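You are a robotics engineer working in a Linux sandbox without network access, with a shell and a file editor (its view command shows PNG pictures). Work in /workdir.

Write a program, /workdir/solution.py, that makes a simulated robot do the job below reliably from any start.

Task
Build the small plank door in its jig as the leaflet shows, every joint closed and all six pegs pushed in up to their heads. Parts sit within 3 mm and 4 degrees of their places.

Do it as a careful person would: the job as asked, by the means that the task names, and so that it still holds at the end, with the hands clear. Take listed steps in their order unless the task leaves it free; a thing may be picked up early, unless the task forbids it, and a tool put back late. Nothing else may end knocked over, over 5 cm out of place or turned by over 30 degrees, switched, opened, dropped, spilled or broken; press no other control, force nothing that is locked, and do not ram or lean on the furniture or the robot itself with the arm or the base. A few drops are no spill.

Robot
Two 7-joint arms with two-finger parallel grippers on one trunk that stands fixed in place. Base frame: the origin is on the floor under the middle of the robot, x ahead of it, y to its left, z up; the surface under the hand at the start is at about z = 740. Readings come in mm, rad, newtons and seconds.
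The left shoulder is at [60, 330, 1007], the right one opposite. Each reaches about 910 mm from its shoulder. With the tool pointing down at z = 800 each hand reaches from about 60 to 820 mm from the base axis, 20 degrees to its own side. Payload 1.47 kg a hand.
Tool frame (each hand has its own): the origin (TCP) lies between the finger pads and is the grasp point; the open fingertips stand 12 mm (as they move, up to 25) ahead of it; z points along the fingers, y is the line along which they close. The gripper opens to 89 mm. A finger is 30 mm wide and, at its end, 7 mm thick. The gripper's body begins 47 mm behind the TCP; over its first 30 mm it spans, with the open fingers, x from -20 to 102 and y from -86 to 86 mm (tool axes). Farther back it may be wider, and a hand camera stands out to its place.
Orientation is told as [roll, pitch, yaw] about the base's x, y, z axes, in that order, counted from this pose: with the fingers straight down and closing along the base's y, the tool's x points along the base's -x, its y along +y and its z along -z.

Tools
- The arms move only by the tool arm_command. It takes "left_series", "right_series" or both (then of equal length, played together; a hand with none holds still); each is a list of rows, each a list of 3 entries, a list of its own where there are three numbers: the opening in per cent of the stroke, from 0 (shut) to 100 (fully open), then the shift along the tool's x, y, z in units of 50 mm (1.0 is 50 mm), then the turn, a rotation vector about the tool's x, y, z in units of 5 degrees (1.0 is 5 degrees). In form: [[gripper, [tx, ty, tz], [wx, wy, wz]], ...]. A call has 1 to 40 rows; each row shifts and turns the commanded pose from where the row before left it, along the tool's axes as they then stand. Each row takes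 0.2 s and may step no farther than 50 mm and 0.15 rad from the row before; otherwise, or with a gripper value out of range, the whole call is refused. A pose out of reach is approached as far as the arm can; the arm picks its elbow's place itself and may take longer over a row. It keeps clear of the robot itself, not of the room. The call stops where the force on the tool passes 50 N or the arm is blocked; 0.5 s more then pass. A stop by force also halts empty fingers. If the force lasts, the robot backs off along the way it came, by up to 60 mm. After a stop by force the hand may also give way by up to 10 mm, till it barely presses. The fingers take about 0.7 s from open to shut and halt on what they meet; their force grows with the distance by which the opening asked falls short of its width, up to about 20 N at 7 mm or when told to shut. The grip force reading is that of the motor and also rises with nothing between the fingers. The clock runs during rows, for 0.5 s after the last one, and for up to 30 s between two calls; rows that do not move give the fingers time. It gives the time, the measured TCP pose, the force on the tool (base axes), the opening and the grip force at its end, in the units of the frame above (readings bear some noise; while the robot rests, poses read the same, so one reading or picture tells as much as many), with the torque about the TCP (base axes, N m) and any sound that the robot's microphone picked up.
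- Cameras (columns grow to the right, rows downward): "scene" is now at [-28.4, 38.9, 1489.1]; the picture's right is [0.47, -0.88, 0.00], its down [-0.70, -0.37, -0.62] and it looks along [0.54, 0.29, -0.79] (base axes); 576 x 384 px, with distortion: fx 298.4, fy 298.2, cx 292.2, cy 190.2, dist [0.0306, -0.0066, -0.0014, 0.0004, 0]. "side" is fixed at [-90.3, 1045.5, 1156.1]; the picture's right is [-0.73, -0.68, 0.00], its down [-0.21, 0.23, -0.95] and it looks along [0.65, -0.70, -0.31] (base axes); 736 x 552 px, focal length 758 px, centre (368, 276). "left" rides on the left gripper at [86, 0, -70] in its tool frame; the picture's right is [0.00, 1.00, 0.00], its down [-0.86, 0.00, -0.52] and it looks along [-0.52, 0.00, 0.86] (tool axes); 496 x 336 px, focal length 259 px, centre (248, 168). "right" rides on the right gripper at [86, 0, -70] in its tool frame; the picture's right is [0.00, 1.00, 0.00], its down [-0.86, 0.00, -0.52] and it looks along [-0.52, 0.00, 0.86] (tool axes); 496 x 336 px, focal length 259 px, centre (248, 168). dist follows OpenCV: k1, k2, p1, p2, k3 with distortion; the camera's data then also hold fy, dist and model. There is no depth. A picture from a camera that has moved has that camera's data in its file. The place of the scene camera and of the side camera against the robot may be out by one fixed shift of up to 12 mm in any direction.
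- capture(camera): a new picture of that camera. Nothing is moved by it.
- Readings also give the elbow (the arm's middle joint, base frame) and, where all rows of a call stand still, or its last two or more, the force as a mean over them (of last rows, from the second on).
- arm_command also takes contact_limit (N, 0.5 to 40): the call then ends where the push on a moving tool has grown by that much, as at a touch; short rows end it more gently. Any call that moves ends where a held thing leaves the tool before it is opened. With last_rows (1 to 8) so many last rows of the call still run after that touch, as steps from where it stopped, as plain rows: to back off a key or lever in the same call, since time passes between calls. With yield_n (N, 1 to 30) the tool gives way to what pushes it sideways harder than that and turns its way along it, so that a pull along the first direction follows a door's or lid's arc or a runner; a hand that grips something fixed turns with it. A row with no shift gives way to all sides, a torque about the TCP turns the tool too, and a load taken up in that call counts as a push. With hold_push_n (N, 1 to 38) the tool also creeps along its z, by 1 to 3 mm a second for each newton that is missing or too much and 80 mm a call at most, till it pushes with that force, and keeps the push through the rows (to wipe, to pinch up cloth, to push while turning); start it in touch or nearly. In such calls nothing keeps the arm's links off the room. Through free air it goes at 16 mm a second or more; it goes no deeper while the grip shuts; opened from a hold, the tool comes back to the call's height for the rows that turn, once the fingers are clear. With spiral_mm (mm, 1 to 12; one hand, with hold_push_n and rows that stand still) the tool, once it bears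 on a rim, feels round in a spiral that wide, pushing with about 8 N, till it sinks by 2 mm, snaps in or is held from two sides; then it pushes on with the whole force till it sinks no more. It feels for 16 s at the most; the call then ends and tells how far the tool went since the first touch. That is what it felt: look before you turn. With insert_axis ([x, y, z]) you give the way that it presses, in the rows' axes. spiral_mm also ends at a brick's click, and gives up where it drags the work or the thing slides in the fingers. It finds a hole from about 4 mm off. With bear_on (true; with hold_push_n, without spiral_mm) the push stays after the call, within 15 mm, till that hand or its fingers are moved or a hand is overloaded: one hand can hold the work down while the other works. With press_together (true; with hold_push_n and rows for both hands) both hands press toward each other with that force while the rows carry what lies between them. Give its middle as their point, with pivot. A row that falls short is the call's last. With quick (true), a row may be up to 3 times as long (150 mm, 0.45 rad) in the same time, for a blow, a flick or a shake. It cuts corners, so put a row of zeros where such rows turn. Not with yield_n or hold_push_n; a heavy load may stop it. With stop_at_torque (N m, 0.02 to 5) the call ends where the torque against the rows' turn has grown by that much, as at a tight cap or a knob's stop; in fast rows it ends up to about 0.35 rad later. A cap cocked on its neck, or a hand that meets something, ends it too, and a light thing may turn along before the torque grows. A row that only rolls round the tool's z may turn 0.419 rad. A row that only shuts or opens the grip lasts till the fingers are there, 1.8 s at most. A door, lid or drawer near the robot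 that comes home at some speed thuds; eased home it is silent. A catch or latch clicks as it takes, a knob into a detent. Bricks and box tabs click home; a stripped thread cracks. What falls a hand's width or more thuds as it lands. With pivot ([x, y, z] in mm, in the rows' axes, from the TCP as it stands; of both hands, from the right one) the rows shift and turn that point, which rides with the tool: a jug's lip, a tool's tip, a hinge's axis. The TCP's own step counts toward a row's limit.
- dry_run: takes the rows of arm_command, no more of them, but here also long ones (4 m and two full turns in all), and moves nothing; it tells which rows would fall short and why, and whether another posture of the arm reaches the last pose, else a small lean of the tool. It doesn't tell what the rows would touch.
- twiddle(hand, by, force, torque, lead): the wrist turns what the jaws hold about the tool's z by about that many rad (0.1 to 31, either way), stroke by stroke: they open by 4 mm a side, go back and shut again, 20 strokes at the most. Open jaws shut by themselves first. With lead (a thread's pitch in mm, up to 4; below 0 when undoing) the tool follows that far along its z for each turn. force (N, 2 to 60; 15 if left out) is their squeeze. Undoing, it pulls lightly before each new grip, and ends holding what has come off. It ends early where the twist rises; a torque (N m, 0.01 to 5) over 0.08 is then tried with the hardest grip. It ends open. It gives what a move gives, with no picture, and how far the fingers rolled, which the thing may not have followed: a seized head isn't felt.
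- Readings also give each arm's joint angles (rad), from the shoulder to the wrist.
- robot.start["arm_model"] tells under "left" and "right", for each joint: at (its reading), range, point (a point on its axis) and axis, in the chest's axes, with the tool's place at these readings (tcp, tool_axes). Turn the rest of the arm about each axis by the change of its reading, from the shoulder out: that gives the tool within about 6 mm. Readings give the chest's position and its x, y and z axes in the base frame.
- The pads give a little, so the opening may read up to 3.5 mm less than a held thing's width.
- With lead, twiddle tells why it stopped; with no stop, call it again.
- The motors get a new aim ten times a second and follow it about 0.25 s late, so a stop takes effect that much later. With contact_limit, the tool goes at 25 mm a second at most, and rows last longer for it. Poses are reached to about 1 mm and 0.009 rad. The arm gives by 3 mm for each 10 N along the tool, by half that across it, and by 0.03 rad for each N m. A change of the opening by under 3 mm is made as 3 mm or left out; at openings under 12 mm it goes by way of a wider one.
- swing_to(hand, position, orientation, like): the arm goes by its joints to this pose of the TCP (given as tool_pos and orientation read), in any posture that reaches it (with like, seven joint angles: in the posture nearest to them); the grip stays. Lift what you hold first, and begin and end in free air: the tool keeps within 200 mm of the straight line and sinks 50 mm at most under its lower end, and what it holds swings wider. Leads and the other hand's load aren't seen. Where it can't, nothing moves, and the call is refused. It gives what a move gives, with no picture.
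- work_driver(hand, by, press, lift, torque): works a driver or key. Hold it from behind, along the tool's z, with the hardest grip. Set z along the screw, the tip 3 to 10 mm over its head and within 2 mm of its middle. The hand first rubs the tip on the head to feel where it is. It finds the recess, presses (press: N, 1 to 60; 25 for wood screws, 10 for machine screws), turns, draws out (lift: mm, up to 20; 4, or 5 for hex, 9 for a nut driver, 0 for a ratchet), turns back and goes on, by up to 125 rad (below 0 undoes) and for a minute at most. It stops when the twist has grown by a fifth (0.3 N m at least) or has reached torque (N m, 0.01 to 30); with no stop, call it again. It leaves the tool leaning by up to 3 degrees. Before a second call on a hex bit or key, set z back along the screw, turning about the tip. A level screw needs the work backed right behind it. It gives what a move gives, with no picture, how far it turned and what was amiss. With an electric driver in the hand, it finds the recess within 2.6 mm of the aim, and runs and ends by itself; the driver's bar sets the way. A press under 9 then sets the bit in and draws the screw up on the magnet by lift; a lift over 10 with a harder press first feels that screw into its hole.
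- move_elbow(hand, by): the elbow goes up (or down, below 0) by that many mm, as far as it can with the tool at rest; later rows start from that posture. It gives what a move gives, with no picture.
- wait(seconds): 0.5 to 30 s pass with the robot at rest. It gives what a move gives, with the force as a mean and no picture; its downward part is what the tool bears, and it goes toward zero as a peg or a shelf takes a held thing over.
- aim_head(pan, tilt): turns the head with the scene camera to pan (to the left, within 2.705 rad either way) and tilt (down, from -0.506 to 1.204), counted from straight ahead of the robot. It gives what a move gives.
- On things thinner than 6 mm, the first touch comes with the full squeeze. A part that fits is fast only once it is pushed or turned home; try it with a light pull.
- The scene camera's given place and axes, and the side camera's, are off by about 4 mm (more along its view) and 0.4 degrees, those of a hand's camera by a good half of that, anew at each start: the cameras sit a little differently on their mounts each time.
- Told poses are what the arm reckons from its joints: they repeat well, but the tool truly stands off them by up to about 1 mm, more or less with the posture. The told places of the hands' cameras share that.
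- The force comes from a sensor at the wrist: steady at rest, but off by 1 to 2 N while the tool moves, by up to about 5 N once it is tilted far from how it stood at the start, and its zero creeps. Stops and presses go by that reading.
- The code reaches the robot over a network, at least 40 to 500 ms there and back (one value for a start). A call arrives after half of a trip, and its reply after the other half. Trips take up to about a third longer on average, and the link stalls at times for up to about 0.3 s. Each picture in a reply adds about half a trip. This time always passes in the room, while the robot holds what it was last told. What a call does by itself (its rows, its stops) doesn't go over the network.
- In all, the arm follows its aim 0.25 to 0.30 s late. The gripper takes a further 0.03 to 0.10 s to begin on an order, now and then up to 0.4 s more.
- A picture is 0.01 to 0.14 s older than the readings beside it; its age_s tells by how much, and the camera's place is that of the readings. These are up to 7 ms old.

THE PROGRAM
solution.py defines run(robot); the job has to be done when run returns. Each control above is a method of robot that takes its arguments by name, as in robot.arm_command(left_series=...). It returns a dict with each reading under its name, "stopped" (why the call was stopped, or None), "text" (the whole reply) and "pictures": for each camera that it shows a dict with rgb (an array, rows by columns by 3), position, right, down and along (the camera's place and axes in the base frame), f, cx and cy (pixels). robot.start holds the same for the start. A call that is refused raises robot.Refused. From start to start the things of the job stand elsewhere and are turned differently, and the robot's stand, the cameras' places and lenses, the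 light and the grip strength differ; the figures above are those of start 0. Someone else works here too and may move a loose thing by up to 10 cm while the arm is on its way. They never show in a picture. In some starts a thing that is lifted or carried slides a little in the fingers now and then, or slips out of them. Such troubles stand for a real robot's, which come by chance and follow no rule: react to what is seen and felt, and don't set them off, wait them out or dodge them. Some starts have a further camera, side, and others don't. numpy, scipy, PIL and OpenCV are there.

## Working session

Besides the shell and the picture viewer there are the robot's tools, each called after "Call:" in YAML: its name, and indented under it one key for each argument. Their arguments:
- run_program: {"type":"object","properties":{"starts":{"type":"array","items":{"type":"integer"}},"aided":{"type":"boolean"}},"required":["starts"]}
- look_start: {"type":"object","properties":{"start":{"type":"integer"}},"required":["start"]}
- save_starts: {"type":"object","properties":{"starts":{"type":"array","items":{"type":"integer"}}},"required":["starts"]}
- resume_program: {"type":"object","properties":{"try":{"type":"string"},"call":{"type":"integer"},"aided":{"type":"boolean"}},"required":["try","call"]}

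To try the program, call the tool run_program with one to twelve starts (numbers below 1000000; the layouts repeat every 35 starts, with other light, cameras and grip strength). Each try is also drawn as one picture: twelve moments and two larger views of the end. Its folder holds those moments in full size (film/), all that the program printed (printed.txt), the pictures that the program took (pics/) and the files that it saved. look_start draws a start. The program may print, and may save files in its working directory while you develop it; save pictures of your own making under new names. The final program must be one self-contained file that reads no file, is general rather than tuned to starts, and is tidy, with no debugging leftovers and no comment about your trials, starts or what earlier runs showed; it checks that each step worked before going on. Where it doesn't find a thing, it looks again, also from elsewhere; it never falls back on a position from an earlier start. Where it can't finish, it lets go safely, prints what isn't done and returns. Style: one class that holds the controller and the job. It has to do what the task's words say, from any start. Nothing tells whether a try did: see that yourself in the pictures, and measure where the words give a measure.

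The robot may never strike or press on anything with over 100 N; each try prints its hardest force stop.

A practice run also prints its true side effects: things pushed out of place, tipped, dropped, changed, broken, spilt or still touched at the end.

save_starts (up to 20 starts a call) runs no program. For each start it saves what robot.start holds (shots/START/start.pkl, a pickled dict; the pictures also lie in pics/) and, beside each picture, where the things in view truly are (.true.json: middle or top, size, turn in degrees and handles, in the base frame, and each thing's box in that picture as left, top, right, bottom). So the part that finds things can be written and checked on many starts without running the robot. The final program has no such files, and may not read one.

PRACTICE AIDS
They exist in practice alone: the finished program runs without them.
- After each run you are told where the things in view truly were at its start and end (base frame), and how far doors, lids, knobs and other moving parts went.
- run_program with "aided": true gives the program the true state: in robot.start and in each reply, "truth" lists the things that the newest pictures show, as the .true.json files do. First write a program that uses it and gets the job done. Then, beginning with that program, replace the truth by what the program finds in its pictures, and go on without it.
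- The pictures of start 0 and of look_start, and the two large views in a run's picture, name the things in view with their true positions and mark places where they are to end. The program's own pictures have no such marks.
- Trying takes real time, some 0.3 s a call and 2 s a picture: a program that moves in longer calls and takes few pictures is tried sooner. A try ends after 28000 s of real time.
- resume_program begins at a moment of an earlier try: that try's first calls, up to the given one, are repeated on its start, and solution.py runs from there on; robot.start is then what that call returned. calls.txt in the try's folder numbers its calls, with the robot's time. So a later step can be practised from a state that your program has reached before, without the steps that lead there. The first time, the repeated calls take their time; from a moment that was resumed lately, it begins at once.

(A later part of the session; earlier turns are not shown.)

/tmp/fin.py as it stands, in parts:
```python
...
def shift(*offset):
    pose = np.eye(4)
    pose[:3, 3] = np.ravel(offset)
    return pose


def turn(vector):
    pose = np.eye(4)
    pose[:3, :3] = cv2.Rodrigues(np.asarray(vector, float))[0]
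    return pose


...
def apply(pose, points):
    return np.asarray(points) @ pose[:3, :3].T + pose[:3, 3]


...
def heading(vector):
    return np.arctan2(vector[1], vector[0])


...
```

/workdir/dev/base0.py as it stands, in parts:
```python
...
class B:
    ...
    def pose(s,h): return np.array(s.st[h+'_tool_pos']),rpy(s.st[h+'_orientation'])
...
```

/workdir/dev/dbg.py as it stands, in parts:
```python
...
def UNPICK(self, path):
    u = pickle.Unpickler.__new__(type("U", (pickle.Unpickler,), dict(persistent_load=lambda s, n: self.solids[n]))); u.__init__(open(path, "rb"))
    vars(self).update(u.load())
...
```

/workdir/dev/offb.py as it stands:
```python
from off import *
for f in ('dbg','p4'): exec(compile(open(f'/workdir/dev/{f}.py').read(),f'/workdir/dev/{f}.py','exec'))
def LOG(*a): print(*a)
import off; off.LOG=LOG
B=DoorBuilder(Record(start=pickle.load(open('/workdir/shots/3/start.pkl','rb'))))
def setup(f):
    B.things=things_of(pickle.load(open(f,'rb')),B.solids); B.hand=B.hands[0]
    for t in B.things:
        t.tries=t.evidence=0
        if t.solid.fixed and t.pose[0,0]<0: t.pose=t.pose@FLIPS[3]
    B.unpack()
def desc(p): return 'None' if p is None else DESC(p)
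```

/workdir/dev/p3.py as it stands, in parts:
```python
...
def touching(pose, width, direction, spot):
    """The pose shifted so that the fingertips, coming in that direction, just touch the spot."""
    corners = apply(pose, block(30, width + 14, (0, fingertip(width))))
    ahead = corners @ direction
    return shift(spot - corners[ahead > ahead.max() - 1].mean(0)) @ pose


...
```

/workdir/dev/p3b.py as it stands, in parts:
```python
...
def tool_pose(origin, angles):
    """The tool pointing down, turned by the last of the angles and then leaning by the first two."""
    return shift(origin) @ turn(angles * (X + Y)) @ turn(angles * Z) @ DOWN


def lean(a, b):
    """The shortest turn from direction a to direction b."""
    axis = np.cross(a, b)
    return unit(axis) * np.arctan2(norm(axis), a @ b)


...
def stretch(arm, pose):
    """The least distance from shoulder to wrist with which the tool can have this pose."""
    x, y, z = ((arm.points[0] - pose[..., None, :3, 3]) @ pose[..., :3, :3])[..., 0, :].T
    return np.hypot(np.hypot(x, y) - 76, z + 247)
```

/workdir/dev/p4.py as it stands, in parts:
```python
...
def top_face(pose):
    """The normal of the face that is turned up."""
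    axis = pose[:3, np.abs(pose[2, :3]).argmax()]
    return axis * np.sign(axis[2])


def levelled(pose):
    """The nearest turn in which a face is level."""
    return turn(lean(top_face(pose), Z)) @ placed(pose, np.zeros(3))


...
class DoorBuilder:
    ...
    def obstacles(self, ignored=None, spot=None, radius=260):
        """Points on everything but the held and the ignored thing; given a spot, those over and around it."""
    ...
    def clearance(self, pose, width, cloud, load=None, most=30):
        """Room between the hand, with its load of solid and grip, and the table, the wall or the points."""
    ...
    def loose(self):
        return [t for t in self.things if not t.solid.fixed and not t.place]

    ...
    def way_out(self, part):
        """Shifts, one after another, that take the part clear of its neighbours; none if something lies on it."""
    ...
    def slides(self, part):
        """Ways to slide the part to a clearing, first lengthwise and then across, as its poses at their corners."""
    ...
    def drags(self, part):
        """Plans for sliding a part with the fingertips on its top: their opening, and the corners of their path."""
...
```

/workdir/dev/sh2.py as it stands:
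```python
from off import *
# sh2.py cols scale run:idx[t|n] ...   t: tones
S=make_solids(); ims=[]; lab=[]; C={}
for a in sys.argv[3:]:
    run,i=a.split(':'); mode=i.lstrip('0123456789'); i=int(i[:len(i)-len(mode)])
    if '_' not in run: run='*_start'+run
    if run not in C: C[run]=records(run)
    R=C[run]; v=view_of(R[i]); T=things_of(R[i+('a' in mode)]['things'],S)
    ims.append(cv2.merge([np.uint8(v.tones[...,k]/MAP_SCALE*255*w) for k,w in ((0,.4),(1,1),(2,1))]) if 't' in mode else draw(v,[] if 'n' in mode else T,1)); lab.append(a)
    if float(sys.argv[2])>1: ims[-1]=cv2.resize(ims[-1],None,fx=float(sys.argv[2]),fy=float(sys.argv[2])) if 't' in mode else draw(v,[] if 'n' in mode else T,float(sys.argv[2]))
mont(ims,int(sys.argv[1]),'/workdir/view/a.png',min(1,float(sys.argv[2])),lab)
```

```bash
cd /workdir/dev; cat /tmp/a.txt | cut -c1-110; grep -E "PLAN|PUSH|SETBACK|BARS|find board|right mount|FAILTR|probe|inspect|cpu|home lev" ../runs/023_start108/log.txt | cut -c1-170 | head -30
```

```text
== 33r [572. 289.] s1.00/0(0s) BARS end rail
  ASIDE left end rail at [661. 206. 752.] -> [410. 808. 751.] cost 0.5 ease 0.73 w 40/47 pick [ 0. -1. -85.] h
  FAIL no part can be taken (2s) [array([630.26, 470.24, 782.74]), array([603.58, 538.28, 793.4 ])]
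== 56r [622. 240.] s1.00/0(0s) PLAN none end rail [753.43 582.51 751.02]
  DRAG left end rail [array([760., 584.]), array([751., 623.]), array([564., 708.])] [   4.  -18. -167.] [ 17.
== 73r [721. 240.] s1.00/0(0s) 
== 77r [622. 240.] 
  ASIDE right end rail at [610. 369. 793.] -> [531. 136. 759.] cost 7.5 ease 0.65 w 22/29 pick [ 15. -48. 124.
== 89r [672. 239.] s1.00/0(0s) 
== 36r [622. 289.] s0.70/0(0s) 
== 40r [572. 340.] s1.00/0(0s) 
== 43r [521. 239.] s0.56/0(0s) 
== 10r [622. 240.] s1.00/0(0s) 
== 46r [622. 241.] s1.00/0(0s) 
== 15r [623. 240.] s1.00/0(0s) 
== 17r [622. 241.] s1.00/0(0s) 
== 18r [572. 290.] 
  ASIDE left end rail at [541. 567. 797.] -> [439. 783. 751.] cost 0.4 ease 1.00 w 40/54 pick [ 0. -0. 100.] h
== 9r [622. 290.] s1.00/0(0s) 
== 14r [671. 241.] s0.70/0(0s) PLAN none middle rail [788.57 647.11 751.78]
  DRAG left middle rail [array([788., 647.]), array([733., 705.]), array([545., 758.])] [  24.  -25. -136.] [ 
== 20r [672. 240.] s0.70/0(0s) 
== 26r [522. 241.] s1.00/0(0s) 
== 27r [622. 291.] s1.00/0(0s) 
== 39r [672. 341.] s1.00/0(0s) BARS middle rail
  ASIDE left middle rail at [808. 444. 776.] -> [537. 246. 751.] cost 0.4 ease 1.00 w 50/64 pick [ -14. -19. -
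== 94r [673. 290.] s1.00/0(0s) PLAN none end rail [772.04 713.12 750.05]
  DRAG left end rail [array([771., 712.]), array([750., 746.]), array([554., 742.])] [  19.  -31. -149.] [ 34.
  FAIL no part can be taken (0s) []
== 35r [522. 340.] s1.00/0(0s) BARS middle rail
  ASIDE left middle rail at [676. 634. 751.] -> [420. 766. 751.] cost 0.5 ease 1.00 w 50/64 pick [-0. -0. 50.]
== 48r [622. 240.] 
  ASIDE left end rail at [548. 414. 762.] -> [479. 693. 751.] cost -0.2 ease 1.00 w 40/54 pick [ -6. -9. -35.]
== 58r [672. 290.] 
  ASIDE left end rail at [595. 278. 761.] -> [538. 177. 751.] cost 0.4 ease 1.00 w 40/54 pick [ -5. -9. 152.] 
== 22r [622. 240.] 
  ASIDE left end rail at [683. 405. 768.] -> [482. 726. 750.] cost 0.0 ease 0.88 w 40/54 pick [ -0. 15. 178.] 
== 31r [521. 240.] 
  ASIDE left end rail at [466. 89. 769.] -> [361. 765. 751.] cost -0.5 ease 1.00 w 40/54 pick [ 0. -15. 171.] 
  647 SETBACK the arm didn't get to its goal
  666   find board 0.91 0.91 [683.98 208.55 786.78]
  672 PLAN none board [684.14 209.17 786.71]
  715 SETBACK no part can be taken
  728 PLAN none board [683.58 208.62 785.91]
  766 SETBACK no part can be taken
  780 PLAN none board [683.69 208.17 786.47]
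  816 SETBACK no part can be taken
  827 PLAN none board [683.95 208.6  785.42]
  861 SETBACK no part can be taken
  871 PLAN none board [683.71 208.53 786.14]
  909 SETBACK no part can be taken
  920 PLAN none board [683.53 208.83 785.72]
  955 SETBACK no part can be taken
  966 PLAN none board [683.64 208.78 786.44]
 1002 SETBACK no part can be taken
 1012 PLAN none board [683.7  208.57 786.76]
 1046 SETBACK no part can be taken
 1055 PLAN none board [684.05 208.98 785.38]
 1089 SETBACK no part can be taken
 1098 PLAN none board [683.62 208.59 785.94]
 1133 SETBACK no part can be taken
 1143 PLAN none board [683.7  208.5  786.15]
 1178 SETBACK no part can be taken
 1187 PLAN none board [683.81 209.03 785.76]
 1220 SETBACK no part can be taken
 1229 PLAN none board [683.69 208.94 786.08]
 1264 SETBACK no part can be taken
 1273 PLAN none board [683.6  208.47 785.82]
 1308 SETBACK no part can be taken
```

```bash
cd /workdir/dev; echo '{"limit":4200,"text":1}' > conf.json; python3 sh2.py 3 1 023_start108:7 023_start108:8n 023_start108:2n; grep -E "CHECKPOINT" ../runs/023_start108/log.txt | head -3; head -8 ../runs/023_start108/log.txt | cut -c1-250; tail -2 ../runs/023_start108/log.txt
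```

```text
  643 CHECKPOINT 525 view 0
  647 CHECKPOINT 528 view 0
  715 CHECKPOINT 563 view 11
  643 CHECKPOINT 525 view 0
  645    text every row is in reach
  647    move [701.78 284.61 949.24] miss [25.74 22.68  7.81  0.48  0.09  0.14] F [-0.5  0.  -0.1] [ 0.   -0.06  0.04] 88.8   [-0.93  1.07  1.4   1.42 -0.76  1.2  -0.71]
  647 SETBACK the arm didn't get to its goal
  647 CHECKPOINT 528 view 0
  648    text every row is in reach
  649    move [668.73 300.02 955.02] miss [-0.55  0.32 -0.32 -0.22  0.27  0.08] F [-0.3  0.  -0.1] [ 0.01 -0.03  0.02] 88.8   [-1.1   0.71  1.32  1.83 -0.69  0.82  0.45]
  650    view 0
 1756    move [ 280.    520.   1109.13] miss [-0.07  0.09  0.06 -0.06  0.23 -0.04] F [ 0.8  1.1 -0.2] [-0.13  0.12  0.  ] 88.8   [ 0.53 -0.96 -0.65  2.14 -0.55  1.81 -2.27]
 1756 cpu 680.963878927 calls 845 rss 208
```

View /workdir/view/a.png

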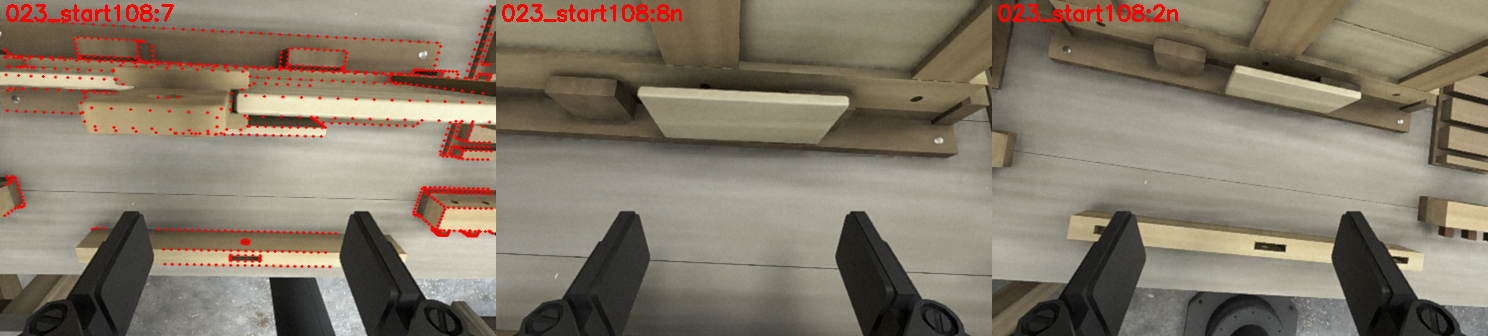

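```bash
cd /workdir/dev; cat > t42.py <<'E'
from t8 import *
UNPICK(B,f'../runs/023_start108/state_563.pkl'); self=B
part=[t for t in B.loose() if t.solid.name=='board'][0]; flat=levelled(part.pose); print(part.pose, B.way_out(part))
for k in range(3): print(len(list(islice(B.slides(part),16))),'slides', len(list(islice(B.drags(part),3))),'drags')
length, cloud = part.pose[:3, np.argmax(part.solid.high)], self.obstacles(part)
down, skin = -top_face(part.pose), apply(part.pose, part.solid.skin[:, :3])
top, width = skin[skin @ down < (skin @ down).min() + 1].mean(0), np.clip(part.solid.high.max() - 45, 0, 50)
square = tool_pose(top, lean(-Z, down) + Z * (heading(length) - np.pi / 2))
for spin in (0,180,90,-90):
    T=[touching(square @ turn(Z * np.radians(spin)) @ turn(Y * tilt), width, down, top) for tilt in (0, 0.3, -0.3, 0.6, -0.6, 0.85, -0.85)]
    print(spin,np.array([B.clearance(t,width,cloud) for t in T]),np.array([B.clearance(shift(0,0,50)@t,width,cloud) for t in T]),np.array([stretch(B.hand.arm,t) for t in T]).round())
E
python3 t42.py; timeout 250 python3 t8.py 33r 68r | cut -c1-150
```

```text
[[ -1.     0.01   0.01 683.8 ]
 [ -0.01  -1.    -0.01 208.43]
 [  0.01  -0.01   1.   786.25]
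 [  0.     0.     0.     1.  ]] [array([0., 0., 0.]), array([ 0.,  0., 75.])]
0 slides 0 drags
0 slides 0 drags
0 slides 0 drags
0 [ -1.41  -0.12 -27.85  -8.43 -21.05   6.17 -15.4 ] [  6.97   0.07  -7.4    3.76 -21.23   6.33 -11.99] [568. 503. 637. 436. 718. 399. 780.]
180 [ -9.13 -27.85  -1.76 -21.05   3.43 -15.4    6.17] [  6.97  -7.4    0.07 -21.23   3.76 -11.99   6.33] [568. 637. 503. 718. 436. 780. 399.]
90 [-19.85 -20.98 -19.1  -19.08 -19.09 -20.26 -21.33] [-12.78 -18.12 -10.82 -17.75 -11.39 -14.39 -17.55] [568. 556. 584. 549. 610. 551. 633.]
-90 [-19.85 -19.1  -20.98 -19.09 -19.08 -21.33 -20.26] [-12.78 -10.82 -18.12 -11.39 -17.75 -17.55 -14.39] [568. 584. 556. 610. 549. 633. 551.]

== 33r [572. 289.] s1.00/0(0s) BARS end rail

  ASIDE left end rail at [661. 206. 752.] -> [410. 808. 751.] cost 0.5 ease 0.73 w 40/47 pick [ 0. -1. -85.] home [ 0. -0. 60.] short 0 grip [10. 17. 
  end rail at [410. 808. 751.] -> [572. 454. 870.] cost -0.1 ease 0.64 w 40/54 pick [ 9. -5. 60.] home [ -0. -80. 180.] short 0 grip [-18. 0. 4.] n37 
  FAIL no part can be taken (2s) [array([630.26, 470.24, 782.74]), array([603.58, 538.28, 793.4 ])]

== 68r [573. 289.] s1.00/0(0s) BARS end rail

  ASIDE left end rail at [662. 206. 750.] -> [474. 716. 750.] cost 0.7 ease 1.00 w 40/47 pick [ 0. -1. -85.] home [ 0. -0. -180.] short 0 grip [-20. 0
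  end rail at [474. 716. 750.] -> [573. 454. 869.] cost 0.1 ease 0.52 w 40/54 pick [ 0. -0. -180.] home [ -0. -90. 180.] short 0 grip [-15. 0. -10.] n
  FAIL no part can be taken (2s) [array([631.28, 470.13, 780.94]), array([604.13, 538.05, 792.21])]
```

```bash
cd /workdir/dev; ls; wc -l p*.py; grep -n "def " p4.py
```

```text
base0.py
build.sh
c1.py
c2.py
conf.json
dbg.py
e1.py
e2.py
e3.py
e4.py
e5.py
ed.py
final.py
fitdims.py
lg.sh
meas.py
meas2.py
off.py
offb.py
p1.py
p2.py
p2_021.py
p2b.py
p2b_019.py
p3.py
p3_017.py
p3b.py
p4.py
p4_015.py
p4_017.py
p4_018.py
p4_019.py
p4_020.py
p4_021.py
p4_022.py
p4_old.py
r1.py
r2.py
r3.py
sh2.py
show.py
sm.py
t1.py
t10.py
t11.py
t12.py
t13.py
t14.py
t15.py
t16.py
t17.py
t18.py
t19.py
t2.py
t20.py
t21.py
t22.py
t23.py
t24.py
t25.py
t26.py
t27.py
t28.py
t29.py
t3.py
t30.py
t31.py
t32.py
t33.py
t34.py
t35.py
t36.py
t37.py
t38.py
t39.py
t4.py
t40.py
t41.py
t42.py
t5.py
t6.py
t7.py
t8.py
t9.py
   163 p1.py
   146 p2.py
   142 p2_021.py
   218 p2b.py
   209 p2b_019.py
   146 p3.py
   143 p3_017.py
    89 p3b.py
  1030 p4.py
   847 p4_015.py
   938 p4_017.py
   966 p4_018.py
  1005 p4_019.py
  1005 p4_020.py
  1020 p4_021.py
  1022 p4_022.py
   646 p4_old.py
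  9735 total
17:def pick_pose(part):
25:def top_face(pose):
31:def levelled(pose):
36:def resting(solid, base, spin):
41:def make_place(pose, flips, gates=(), kind=None, anchors=(), axis=-Z, slide=0, give=0, force=4, price=0, probes=PROBES):
56:    def __init__(self, robot):
68:    def read(self, reply):
83:    def follow(self, path, **options):
104:    def in_reach(self, path):
111:    def feel(self, goal, force, step=4.5):
115:    def open_to(self, width):
119:    def load(self):
122:    def obstacles(self, ignored=None, spot=None, radius=260):
131:    def clearance(self, pose, width, cloud, load=None, most=30):
142:    def lifted(self, pose, rise):
150:    def route(self, start, goal, width, cloud, load=None, long_way=False):
161:    def rehearse(self, angles, path, cloud, margin=0.06):
184:    def hub(self, pose):
191:    def postures(self, goal, onward, width, cloud, load=None):
205:    def ways(self, goal, onward, width):
219:    def travel(self, goal, onward=(), width=None):
231:    def swing(self, pose, angles, splits=2):
259:    def rise(self):
270:    def park(self):
276:    def switch_to(self, hand):
283:    def snap(self):
288:    def look(self, target, slant, height, yaw=None):
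308:    def sweep(self, rows, columns):
317:    def circle(self, spot, height):
322:    def discover(self, names, views, hints=()):
342:    def add(self, name, pose):
345:    def all_of(self, name):
348:    def loose(self):
351:    def survey(self):
369:    def unpack(self):
381:    def track(self, thing, views, spread, doubts=FLIPS[:1], least=20, scatter=1):
401:    def confirm(self, part):
406:    def forget(self, thing):
410:    def check_groove(self, part, views):
419:    def examine(self, part):
437:    def search(self, places):
455:    def leaflet(self):
457:        def place(kind, origin, flips, gates, anchors=(), axis=-Z, force=12, **more):
473:    def goal(self, place):
484:    def misfit(self, part, place):
492:    def feasible(self, poses, width):
497:    def options(self, part, places):
531:    def check_take(self, take, solid, cloud):
545:    def check_home(self, plan, cloud):
549:        def room(level):
559:    def approach(self, home, place):
564:    def check_path(self, plan):
579:    def plan(self, part, places, most_effort=40):
611:    def way_out(self, part):
623:    def blockers(self, place):
629:    def spots(self, part, flips):
652:    def clearings(self, part, spin):
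668:    def leads_on(self, hand, part, pose, places):
675:    def bars_way(self, plan, places):
686:    def detour(self, part, places):
698:    def slides(self, part):
704:        def room(pose):
707:        def widens(a, b):
725:    def drags(self, part):
732:        def free(pose):
747:    def plan_drag(self, part, places):
755:    def take(self, plan):
776:    def check_grip(self):
787:    def deliver(self, plan):
792:        def at(level):
795:        def level_now():
826:    def let_go(self, opening, retreat):
835:    def put_back(self):
850:    def recover(self):
858:    def inspect(self, part, place):
876:    def press(self, part, place):
900:    def secure(self, part, place):
916:    def carry(self, plan):
921:    def drag(self, plan):
937:    def set_aside(self, part, places=()):
960:    def candidates(self, places):
967:    def advance(self, places):
995:    def open_places(self):
999:    def proceed(self):
1012:    def build(self):
```

```bash
cd /workdir/dev; cat t8.py; cat final.py; cat build.sh
```

```text
from offb import *
def LOG(*a): pass
T=[time.time()]
def dt(): d=time.time()-T[0]; T[0]=time.time(); return d
def carry(p):
    short=p.place.kind and p.part.solid.name in('peg','stile')
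    print(('%s%.2f/%d(%.0fs)'%(p.part.solid.name[0],p.ease,p.short,dt())) if short else '\n  '+('' if p.place.kind else 'ASIDE '+B.hand.name+' ')+' '.join(DESC(p).split())+' (%.0fs)'%dt(),end=' ',flush=True)
    p.part.pose=p.place.pose@p.flip; p.part.tries+=1; p.place.f=p.flip
def drag(p):
    part=p.part
    print('\n  DRAG',B.hand.name,part.solid.name,[s[:2,3].round() for s in p.stops[1:]],np.degrees(tool_angles(p.stops[0])).round(),np.degrees(tool_angles(p.stops[-1])).round(),'(%.0fs)'%dt(),end=' ',flush=True); part.pose=p.end; part.tries+=1
def secure(part,place): part.place,place.part,place.flip=place,part,place.f
def switch(h): B.hand=h
B.carry,B.drag,B.secure,B.switch_to=carry,drag,secure,switch; B.examine=B.search=lambda x:None; B.hands[1].mount=MOUNT.copy()
def play(last=None):
    for n in range(24):
        B.hand=B.hands[0]
        if not (places:=B.open_places()) or places[0].kind==last: break
        try: B.advance(places)
        except RuntimeError as e: print('\n  FAIL',e,'(%.0fs)'%dt(),[t.pose[:3,3] for t in B.candidates(places)]); break
if __name__=='__main__':
  for s in sys.argv[1:]:
    setup(sorted(glob.glob(f'../runs/*_start{s.rstrip("r")}/things.pkl'))[-1]); print('\n==',s,B.jig.pose[:2,3].round(),end=' ')
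    play('board' if s[-1]=='r' else None)
import re
src=''.join(open(f'/workdir/dev/{f}.py').read() for f in ('p1','p3','p3b','p2','p2b','p4'))
lines=[l for l in src.split('\n') if not re.search(r'\b(LOG|KEEP|SAVE|FORCE|CHECKPOINT|RESUME)\(',l)]
src='\n'.join(lines).rstrip()+'\n\n\ndef run(robot):\n    DoorBuilder(robot).build()\n'
src=re.sub(r'\n{4,}','\n\n\n',src)
compile(src,'solution.py','exec')
import sys
open(sys.argv[1] if len(sys.argv)>1 else '/workdir/solution.py','w').write(src)
print(len(src.split('\n')),'lines; longest',max(map(len,src.split('\n'))))
cd /workdir/dev; cat p1.py p3.py p3b.py p2.py p2b.py dbg.py p4.py ${1:-r2.py} > ../solution.py; python3 -c "import sys; sys.path.insert(0,'..'); import solution"
```

```bash
cd /workdir/dev; sed -n 1,455p p4.py
```

```text
# ---------------------------------------------------------------- the job

TABLE = 740.0
WALL = 370.0                        # how far the hand may go past the jig
CORNER = (-235, -410, -20)          # the near right corner of the work area, from the jig
REACH = 640.0                       # from shoulder to wrist
FAR = 760.0                         # beyond this no hand can pinch along x without leaning
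OVERSHOOT = 22.0                    # pushes aim this far past their goal, as the door leans back in the jig
PATIENCE = 24                       # attempts without progress before giving up
FRAME = ["stile", "stile", "middle rail", "end rail", "end rail"]
FINE = np.array((0.7, 0.7, 0.7, 0.008, 0.008, 0.008))       # the doubt about a pose that was seen well
IN_HOLE = np.array((4, 1.5, 1, 0.4, 0.004, 0.004))          # and about a peg in a hole
PROBES = np.array([(0, 0), (2, 0), (-2, 0), (0, 2.5), (0, -2.5), (2.5, 3), (-2.5, -3), (-2.5, 3), (2.5, -3),
                   (4.5, 0), (-4.5, 0), (0, 6), (0, -6)])


def pick_pose(part):
    """The part's pose once the fingers have squared it: a peg turns freely, a far board tips forward in its slot."""
    if part.solid.name == "board" and part.pose[0, 3] > FAR and abs(part.pose[0, 0]) > 0.99:
        foot = shift(part.pose[:3, 3] - 25 * Z)
        return foot @ turn(-0.07 * Y) @ inverse(foot) @ part.pose
    return upright(part.pose) if part.solid.name == "peg" else part.pose


def top_face(pose):
    """The normal of the face that is turned up."""
    axis = pose[:3, np.abs(pose[2, :3]).argmax()]
    return axis * np.sign(axis[2])


def levelled(pose):
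    """The nearest turn in which a face is level."""
    return turn(lean(top_face(pose), Z)) @ placed(pose, np.zeros(3))


def resting(solid, base, spin):
    """The pose of the solid, turned so, lying on the base."""
    return base @ shift(-Z * apply(spin, solid.cloud)[:, 2].min()) @ spin


def make_place(pose, flips, gates=(), kind=None, anchors=(), axis=-Z, slide=0, give=0, force=4, price=0, probes=PROBES):
    """Where a part can go: it enters along the axis and has to find an opening at each gate's distance.

    The part may slide the last of its way by itself, and the place may give way under the push.
    """
    return Record(pose=pose, flips=flips, gates=gates, depth=max(gates, default=0), kind=kind, anchors=anchors,
                  axis=axis, slide=slide, give=give, force=force, price=price, probes=probes, part=None, flip=None)


class DoorBuilder:
    """Moves the arms, keeps track of the things on the bench and puts the door together.

    A step that doesn't work raises RuntimeError; the hand is then emptied and the step begun anew.
    """

    def __init__(self, robot):
        self.robot, self.solids, self.random = robot, make_solids(), np.random.default_rng(0)
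        self.hands = [Record(name=name, arm=make_arm(robot.start, name), mount=MOUNT, opening=OPEN)
                      for name in ("left", "right")]
        self.hand, self.held, self.grip, self.errand = self.hands[1], None, None, None
        self.things, self.lost, self.steps, self.table, self.jig = [], [], [], TABLE, None
        self.read(robot.start)
        for hand in self.hands:
            hand.aim = hand.pose

    # ------------------------------------------------------------ moving

    def read(self, reply):
        for hand in self.hands:
            told = shift(reply[hand.name + "_tool_pos"])
            told[:3, :3] = Rotation.from_euler("xyz", reply[hand.name + "_orientation"]).as_matrix()
            hand.angles, hand.width = np.array(reply[hand.name + "_joint angles"]), reply[hand.name + "_grip_width"]
            hand.bias = arm_bias(hand.arm, hand.angles)
            hand.pose = hand.bias @ told @ DOWN
            FORCE(hand, reply)
        if self.held:
            self.held.pose = self.hand.pose @ self.grip
            if self.hand.width < 3:
                part, self.held, self.hand.aim = self.held, None, self.hand.pose
                self.forget(part)
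                raise RuntimeError(f"the {part.solid.name} slipped out")

    def follow(self, path, **options):
        """Sends the hand along the poses; tells whether nothing stopped it."""
        hand = self.hand
        for first in range(0, len(path), 38):
            poses = [hand.aim, *path[first:first + 38]] + path[-1:] * (first + 38 >= len(path))
            told_goal = inverse(hand.bias) @ poses[-1]
            reply = self.robot.arm_command(**{hand.name + "_series": make_rows(poses, hand.opening)}, **options)
            self.read(reply)
            if not reply["stopped"] and norm(offset(hand.pose, hand.bias @ told_goal)) > 4:
                self.read(self.robot.wait(seconds=0.5))
            miss = offset(hand.pose, hand.bias @ told_goal)
            LOG("   move", poses[-1][:3, 3], "miss", miss * (1, 1, 1, 57, 57, 57), "F", hand.force, hand.torque, hand.width, options or "", (reply["stopped"] or "")[:60], hand.angles)
            hand.aim = hand.pose
            if "leant" in reply["text"]:
                raise RuntimeError("the arm touched something")
            if reply["stopped"] or norm(miss[:3]) > 6 or norm(miss[3:]) > 0.06:
                return False
            lag = FINE * (1 if options or len(path) < 4 else 3)     # a greater miss means that the robot aims elsewhere
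            hand.aim = nudge(hand.pose, np.clip(miss, -lag, lag))
        return True

    def in_reach(self, path):
        """Asks the robot whether the arm can follow the poses from where it stands."""
        poses = [self.hand.aim, *path[::-(len(path) // 40 + 1)][::-1]]
        reply = self.robot.dry_run(**{self.hand.name + "_series": make_rows(poses, self.hand.opening)})
        if "short" in reply["text"]: LOG("  DRY", len(poses), reply["text"][20:], path[-1][:3, 3], self.hand.angles)
        return "short" not in reply["text"]

    def feel(self, goal, force, step=4.5):
        """Goes slowly toward the goal till it meets that force; tells whether it got there."""
        return self.follow(between(self.hand.aim, goal, step=step), contact_limit=force)

    def open_to(self, width):
        self.hand.opening = width
        self.follow([self.hand.aim] * 2)

    def load(self):
        return self.held and (self.held.solid, self.grip)

    def obstacles(self, ignored=None, spot=None, radius=260):
        """Points on everything but the held and the ignored thing; given a spot, those over and around it."""
        cloud = np.vstack([np.zeros((1, 3))] + [apply(t.pose, t.solid.cloud) for t in self.things
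                                                if t is not ignored and t is not self.held])
        if spot is not None:
            height = cloud[:, 2] - spot[2]
            cloud = cloud[(norm((cloud - spot)[:, :2], axis=1) < radius + height) & (height > -130)]
        return cloud

    def clearance(self, pose, width, cloud, load=None, most=30):
        """Room between the hand, with its load of solid and grip, and the table, the wall or the points."""
        floor, wall = (self.table, self.jig.pose[0, 3] + WALL) if self.jig else (self.table + 265, np.inf)
        room = min(-hand_extent(pose, width, -Z) - floor, wall - hand_extent(pose, width, X),
                   hand_room(pose, width, cloud, most))
        if load:
            solid, grip = load
            room = min(room, -depth_in(solid, apply(inverse(pose @ grip), cloud)).max(),
                       apply(pose @ grip, solid.cloud)[:, 2].min() - floor)
        return room

    def lifted(self, pose, rise):
        """The pose raised, and drawn toward the shoulder as far as the arm's reach demands."""
        pose = shift(Z * rise) @ pose
        inward = unit((self.hand.arm.points[0] - pose[:3, 3]) * (X + Y))
        for _ in range(int(rise) // 20):
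            pose = shift(inward * 10 * (stretch(self.hand.arm, pose) > REACH - 25)) @ pose
        return pose

    def route(self, start, goal, width, cloud, load=None, long_way=False):
        """The lowest path from start to goal that passes over everything."""
        for rise in (0, 40, 80, 130, 190, 260):
            corners = [self.lifted(pose, max(start[2, 3], goal[2, 3]) + rise - pose[2, 3]) for pose in (start, goal)]
            across = between(*corners, long_way)
            if all(self.clearance(pose, width, cloud, load) > 22 for pose in across):
                up, down = between(start, corners[0]), between(corners[1], goal)
                if all(self.clearance(pose, width, cloud, load) > 5 for pose in up[1:] + down):
                    return up + up[-1:] + across + across[-1:] + down
        return None

    def rehearse(self, angles, path, cloud, margin=0.06):
        """For rows of joint angles: the ease with which the arm follows the path, below 0 where it can't."""
        arm, tree = self.hand.arm, cKDTree(np.r_[cloud[:1], cloud[cloud[:, 2] > self.table + 20]][::2])
        ease, alive = np.ones(len(angles)), np.arange(len(angles))
        posts = [(0, 0), arm.points[0, :2] * (1, -1)]       # the trunk and the other shoulder
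        for pose in path:
            state = arm_follow(arm, angles, pose, 3)
            elbow, wrist = state.points[:, 3], state.points[:, 5]
            housing = wrist + 40 * state.jacobian[:, 5, 3:]
            forearm = np.array([housing, *np.linspace(wrist, elbow, 5, endpoint=False)])
            ease[alive] = np.min([
                ease[alive], (2 - state.miss) / 1.5, (2.95 - state.angles[:, 3]) / 0.3,
                (np.minimum(state.angles - arm.limits[0], arm.limits[1] - state.angles).min(1) - margin) / 0.35,
                (np.linalg.svd(state.jacobian, compute_uv=False)[:, -1] - 0.022) / 0.12,
                (norm(forearm[:, :, None, :2] - posts, axis=3).min((0, 2)) - 175) / 40,
                (norm(elbow[:, :2], axis=1) - 225) / 40, (elbow[:, 2] - self.table - 150) / 80,
                (tree.query(forearm, distance_upper_bound=100)[0].min(0) - 68) / 25,
                (np.minimum(wrist[:, 2] - 98, housing[:, 2] - 68) - self.table) / 25], axis=0)
            angles, alive = state.angles[ease[alive] > 0], alive[ease[alive] > 0]
            if not len(alive):
                break
        return ease

    def hub(self, pose):
        """A pose high in free air on the way to this one, where the arm can change its posture."""
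        shoulder = self.hand.arm.points[0] * (X + Y)
        outward = unit(pose[:3, 3] * (X + Y) - shoulder + 60 * X)
        height = self.table + 390 + (0.6 * self.held.solid.high.max() if self.held else 0)
        return placed(pose, shoulder + 400 * outward + 200 * pose[:3, 2] * (X + Y) + Z * height)

    def postures(self, goal, onward, width, cloud, load=None):
        """The way from the goal's hub, and the ease and joint angles there for following it and going on."""
        hub, arm = self.hub(goal), self.hand.arm
        way = self.route(hub, goal, width, cloud, load)
        if way is None:
            return None, []
        ahead = -heading(hub[:3, 3] - arm.points[0])
        seeds = [(ahead + 0.9 * swivel, 0.2 + 0.4 * abs(swivel), -swivel, 1.8, twist, 1.0, roll)
                 for swivel in np.linspace(-1.6, 1.6, 9) for twist in (-1.6, 0, 1.6) for roll in (-1.6, 1.6)]
        angles = wrap(arm_follow(arm, np.array(seeds), hub, 20).angles)
        ease = self.rehearse(angles, [hub, *way, *onward], cloud)
        order = np.argsort(0.03 * norm(angles - self.hand.angles, axis=1) - ease)
        return way, [(ease[i], angles[i]) for i in order if ease[i] > 0]

    def ways(self, goal, onward, width):
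        """Paths to the goal that also suit the path onward; before it offers the later ones, the arm swings."""
        hand, cloud, load, awkward = self.hand, self.obstacles(), self.load(), []
        for long_way in (False, True):
            if path := self.route(hand.aim, goal, max(width, hand.width), cloud, load, long_way):
                ease = self.rehearse(hand.angles[None], [*path, *onward], cloud, -0.3 if load else 0.06)[0]
                if ease > (0 if load else 0.7 if onward else 0.3):
                    yield path
                elif ease > 0:
                    awkward.append((ease, path))
        way, postures = self.postures(goal, onward, width, cloud, load)
        yield from (path for ease, path in awkward if all(ease > other - 0.1 for other, _ in postures))
        yield from (way for _, angles in postures[:9:3] if self.swing(self.hub(goal), angles))

    def travel(self, goal, onward=(), width=None):
        """Goes to the goal, with empty fingers at that opening; tells whether there is a way."""
        hand = self.hand
        width = hand.width if self.held or width is None else width
        for way in self.ways(goal, onward, width):
            if self.in_reach([*way, *onward]):
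                hand.opening = hand.opening if self.held else width
                if not self.follow(way) or onward and not self.follow([goal]):
                    raise RuntimeError("the arm didn't get to its goal")
                return True
        return False

    def swing(self, pose, angles, splits=2):
        """Changes the arm's posture high above the bench, in smaller steps if need be."""
        hand, cloud = self.hand, self.obstacles()
        unwound = np.clip(hand.angles[6], -2, 2) - hand.angles[6]
        hub = self.hub(hand.aim) @ turn(hand.arm.axes[6] @ hand.arm.tool[:3, :3] * unwound)
        for _ in range(3):
            if norm((hub - hand.aim)[:3, 3]) > 40:
                way = between(hand.aim, hub)
                if any(self.clearance(p, hand.width, cloud, self.load()) < 22 for p in way):
                    way = self.route(hand.aim, hub, hand.width, cloud, self.load())
                self.follow(way or between(hand.aim, shift(0, 0, 50) @ hand.aim))
        if hand.pose[2, 3] < hub[2, 3] - 70:
            raise RuntimeError("the arm didn't get up into free air")
        try:
            orientation = Rotation.from_matrix((pose @ DOWN)[:3, :3]).as_euler("xyz")
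            self.read(self.robot.swing_to(hand=hand.name, position=list(pose[:3, 3]),
                                          orientation=list(orientation), like=list(angles)))
        except self.robot.Refused:
            LOG("   REFUSED", hand.angles, angles, str(__import__("sys").exc_info()[1]).replace("[", "(").replace("]", ")").join("''"))
            middle = (hand.angles + angles)[None] / 2
            stop = self.hub(placed(arm_frames(hand.arm, middle)[0][0], (hub[:3, 3] + pose[:3, 3]) / 2))
            middle = arm_follow(hand.arm, middle, stop, 10).angles[0]
            return splits > 0 and self.swing(stop, middle, splits - 1) and self.swing(pose, angles, splits - 1)
        LOG("   swing", angles, hand.angles)
        miss = offset(hand.pose, hand.bias @ pose)
        hand.aim = nudge(hand.pose, miss * (norm(miss) < 3))
        return np.abs(hand.angles - angles).max() < 0.5 and norm(miss * (1, 1, 1, 300, 300, 300)) < 9

    def rise(self):
        """Lifts the hand till it is clear of everything, even if it opens."""
        hand, cloud = self.hand, self.obstacles()
        width = hand.width if self.held else OPEN
        for height in range(0, 300, 15):
            goal = shift(Z * height) @ hand.aim
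            if min(self.clearance(goal, w, cloud, self.load()) for w in np.linspace(hand.width, width, 3)) > 12:
                break
        if height:
            self.feel(goal, 15)

    def park(self):
        """Takes the hand up and out to its own side."""
        side = np.sign(self.hand.arm.points[0, 1])
        if not self.travel(tool_pose([280, 520 * side, self.table + 370], Z * 0.9 * side)):
            raise RuntimeError("the arm found no way to its rest")

    def switch_to(self, hand):
        if hand is not self.hand:
            self.park()
            self.hand = hand

    # ------------------------------------------------------------ looking

    def snap(self):
        picture = self.robot.capture(camera=self.hand.name)["pictures"][self.hand.name]
        KEEP(self, picture)
        return make_view(picture, self.hand)

    def look(self, target, slant, height, yaw=None):
        """Views the target from the given height, slanting from straight down as near as the arm allows."""
        hand, cloud = self.hand, self.obstacles()
        sight = unit(hand.mount[:3, :3] @ (0, -0.18, 1))
        outward = unit((target - hand.arm.points[0]) * (X + Y))
        yaw = tool_angles(hand.aim)[2] if yaw is None else yaw
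        choices = product(np.arange(-0.8, 1.7, 0.1), np.linspace(-3, 3, 13), (1, 1.4))
        attempts = 12
        for extra, spin, scale in sorted(choices, key=lambda c: abs(c[0]) + 0.12 * abs(c[1]) + c[2]):
            direction = unit(np.array([*slant, -1]) + extra * outward)
            pose = tool_pose((0, 0, 0), Z * (yaw + spin))
            pose = turn(lean(pose[:3, :3] @ sight, direction)) @ pose
            pose = shift(target + scale * height * direction / direction[2] - (pose @ hand.mount)[:3, 3]) @ pose
            if attempts and 230 < stretch(hand.arm, pose) < REACH - 30 and pose[2, 2] < -0.5 and pose[0, 3] > 190 and (
                    self.clearance(pose, OPEN, cloud) > 25):
                attempts -= 1
                if self.travel(pose, width=OPEN):
                    return [self.snap()]
        return []

    def sweep(self, rows, columns):
        """Views of a grid of spots on the bench, each from another side than its neighbours."""
        views = []
        for i, x in enumerate(rows):
            for j, y in enumerate(columns[::(-1) ** i]):
                slant = (0.1 * i + 0.22 * (-1) ** j, 0.25 * (-1) ** i)
                views += self.look(np.array([x, y, self.table]), slant, 410, (-0.9, -1.8, -3.1, -3.6)[i % 4])
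        return views

    def circle(self, spot, height):
        """Views of a spot on the bench and of what lies around it, from all sides."""
        ring = [turn(Z * angle)[:2, 0] for angle in (np.arange(7) + self.random.random()) * 0.9]
        return [view for r in ring for view in self.look(np.r_[spot[:2] + 40 * r, self.table], -0.3 * r, height)]

    def discover(self, names, views, hints=()):
        """Adds things of these kinds as far as the views show them; gives the kinds still missing."""
        lines, missing = space_lines(views, self.table - 8, self.table + 180), []
        for name in names:
            solid = self.solids[name]
            if name == "peg":
                fit = find_peg(solid, views, self.things, self.table)
            elif name == "leaflet" and self.things:
                behind = (lines - self.things[0].pose[:3, 3] > (60, -300, -99)).all((1, 2))
                fit = find(solid, lines[behind], views, self.things, self.table)
            else:
                fit = find(solid, lines, views, self.things, self.table)
            score, pose = max(fit, best_fit(solid, hints, views, self.things, 3 * FINE), key=lambda f: f[0])
            LOG("  find", name, "%.2f %.2f" % (fit[0], score), None if pose is None else pose[:3, 3])
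            if score > (0.2 if solid.fixed else 0.5):
                self.add(name, pose @ FLIPS[3] if solid.fixed and pose[0, 0] < 0 else pose)
            else:
                missing.append(name)
        return missing

    def add(self, name, pose):
        self.things.append(Record(solid=self.solids[name], pose=pose, place=None, tries=0, evidence=0))

    def all_of(self, name):
        return [t for t in self.things if t.solid.name == name]

    def loose(self):
        return [t for t in self.things if not t.solid.fixed and not t.place]

    def survey(self):
        """Finds the fixtures and the parts, and calibrates the hand on them."""
        hand, views, fixtures = self.hand, [], ["jig", "stand", "peg block", "peg block"]
        for x, y in ((0, 0), (-70, -90)):
            views += self.sweep(x + np.arange(370, 900, 160), y + np.arange(-60, 800, 210))
            for names in (fixtures, [*fixtures, "full rack", "leaflet", *FRAME]):
                self.things = []
                missing = self.discover(names, views)
                calibrate(hand, views, [t for t in self.things if t.solid.wooden])
            LOG("missing", missing, "mount", offset(MOUNT, hand.mount) * (1, 1, 1, 1e3, 1e3, 1e3), hand.arm.zeros * 1e3)
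            if set(missing) <= set(FRAME) and support(self.things[0], views, self.things) > 0.5:
                break
        if set(missing) & {"jig", "peg block", "full rack"}:
            raise RuntimeError("not found: " + ", ".join(missing))
        SAVE(self, "things.pkl")
        self.unpack()
        self.lost = [Record(name=name, pose=self.jig.pose, searches=1) for name in missing]

    def unpack(self):
        """Takes the jig as the base of the door, and notes the boards in their rack and the pegs in their blocks."""
        self.jig = self.all_of("jig")[0]
        self.jig.pose = shift(self.jig.pose[:3, 3]) @ turn(Z * heading(self.jig.pose[:, 0]))
        self.table, self.steps = self.jig.pose[2, 3], self.leaflet()
        for rack in self.all_of("full rack"):
            rack.solid = self.solids["rack"]
            for slot in BOARD_SLOTS:
                self.add("board", rack.pose @ shift(slot))
        for holder, slot in product(self.all_of("peg block"), PEG_SLOTS):
            self.add("peg", holder.pose @ shift(slot))

    def track(self, thing, views, spread, doubts=FLIPS[:1], least=20, scatter=1):
        """Brings the thing's pose up to date; tells whether it is there, if the views show enough of that place."""
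        others = [t for t in self.things if t is not thing]
        seen = sum(len(visible_edges(view, thing, others)) for view in views)
        if seen < least:
            LOG("  track", thing.solid.name, "unseen", seen)
            return True
        full = seen / (seen + 10)
        fits = [best_fit(thing.solid, [thing.pose @ d], views, others, spread, (6, 4, 2.5, 1.5)) for d in doubts]
        if max(f[0] for f in fits) < 0.6 * full:
            starts = [nudge(thing.pose, step) for step in self.random.normal(size=(24, 6)) * spread * scatter]
            score, pose = best_fit(thing.solid, starts, views, others, spread * scatter, (12, 8, 4, 2.5, 1.5), thing.pose)
            fits.append((score - 0.07, pose))
        score, pose = max(fits, key=lambda f: f[0])
        enough = full * (0.5 if len(views) > 1 else 0.35 if thing is self.held else 0.45)
        LOG("  track" if score > enough else "  FAILTRACK", thing.solid.name, seen, np.array([f[0] for f in fits]), pose[:3, 3], offset(thing.pose, pose) * (1, 1, 1, 57, 57, 57))
        if score > enough:
            thing.pose = pose
        return score > enough

    def confirm(self, part):
        """Makes sure that the part under the hand is still there."""
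        if not self.track(part, [self.snap()], FINE * (0.5 if part.solid.name == "peg" else 1)):
            raise RuntimeError(f"the {part.solid.name} isn't where it was")

    def forget(self, thing):
        self.things = [t for t in self.things if t is not thing]
        self.lost.append(Record(name=thing.solid.name, pose=thing.pose, searches=0))

    def check_groove(self, part, views):
        """Turns an end rail's pose round if the evidence so far has its groove on the other side."""
        if part.solid.name == "end rail":
            part.evidence = 0.7 * part.evidence + groove_contrast(part, views, self.things)
        if part.evidence < 0:
            LOG("  groove flipped")
            part.pose, part.evidence = part.pose @ FLIPS[1], -part.evidence
            self.track(part, views, 3 * FINE)

    def examine(self, part):
        """Looks closely at a loose part from both of its sides, and at its neighbours."""
        size, spot, length = part.solid.high.max(), part.pose[:3, 3], part.pose[:3, np.argmax(part.solid.high)]
        side = unit(np.cross(Z, length) + 0.05 * part.pose[:3, 1])[:2] * (0.85 if "rail" in part.solid.name else 0.5)
        ahead = 0.45 * length[:2] * (part.solid.name == "peg")
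        views = [view for s in SIDES for view in self.look(spot, ahead + s * side, 130 + 0.7 * size)]
        for thing in self.loose():
            if norm(apply(thing.pose, thing.solid.cloud) - spot, axis=1).min() < 20 + 1.2 * size:
                stored = depth_among(self.all_of("peg block"), thing.pose[:3, 3]) > 0
                spread = IN_HOLE if stored else spread_of(thing.solid)
                if not self.track(thing, views, spread, thing.solid.doubts, 20 if thing is part else 180):
                    self.forget(thing)
        if not any(t is part for t in self.things):
            raise RuntimeError(f"the {part.solid.name} isn't where it was")
        if part.solid.name == "board" and part.pose[2, 3] < self.table + 6.2:
            part.pose = resting(part.solid, shift(*part.pose[:2, 3], self.table), levelled(part.pose))
        self.check_groove(part, views)

    def search(self, places):
        """Looks for what is lost, near where it was and all over the bench; again if the places wait for it."""
        waiting = {place.kind for place in places} - {t.solid.name for t in self.loose()}
        for entry in list(self.lost):
            hints = [entry.pose] + [self.goal(p) @ flip for p in places if p.kind == entry.name for flip in p.flips]
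            for _ in range(2 if entry.name in waiting | {"stile"} else 2 - entry.searches):
                x, y = self.jig.pose[:2, 3] + self.random.uniform(-30, 30, 2)
                if entry.searches % 2:
                    views = self.sweep(x + np.arange(-200, 200, 130), y + np.arange(-340, 600, 180))
                else:
                    views = self.circle(entry.pose[:3, 3], 280 + 0.5 * self.solids[entry.name].high.max())
                entry.searches += 1
                if not self.discover([entry.name], views, hints):
                    self.lost = [other for other in self.lost if other is not entry]
                    break

    # ------------------------------------------------------------ planning

    def leaflet(self):
```

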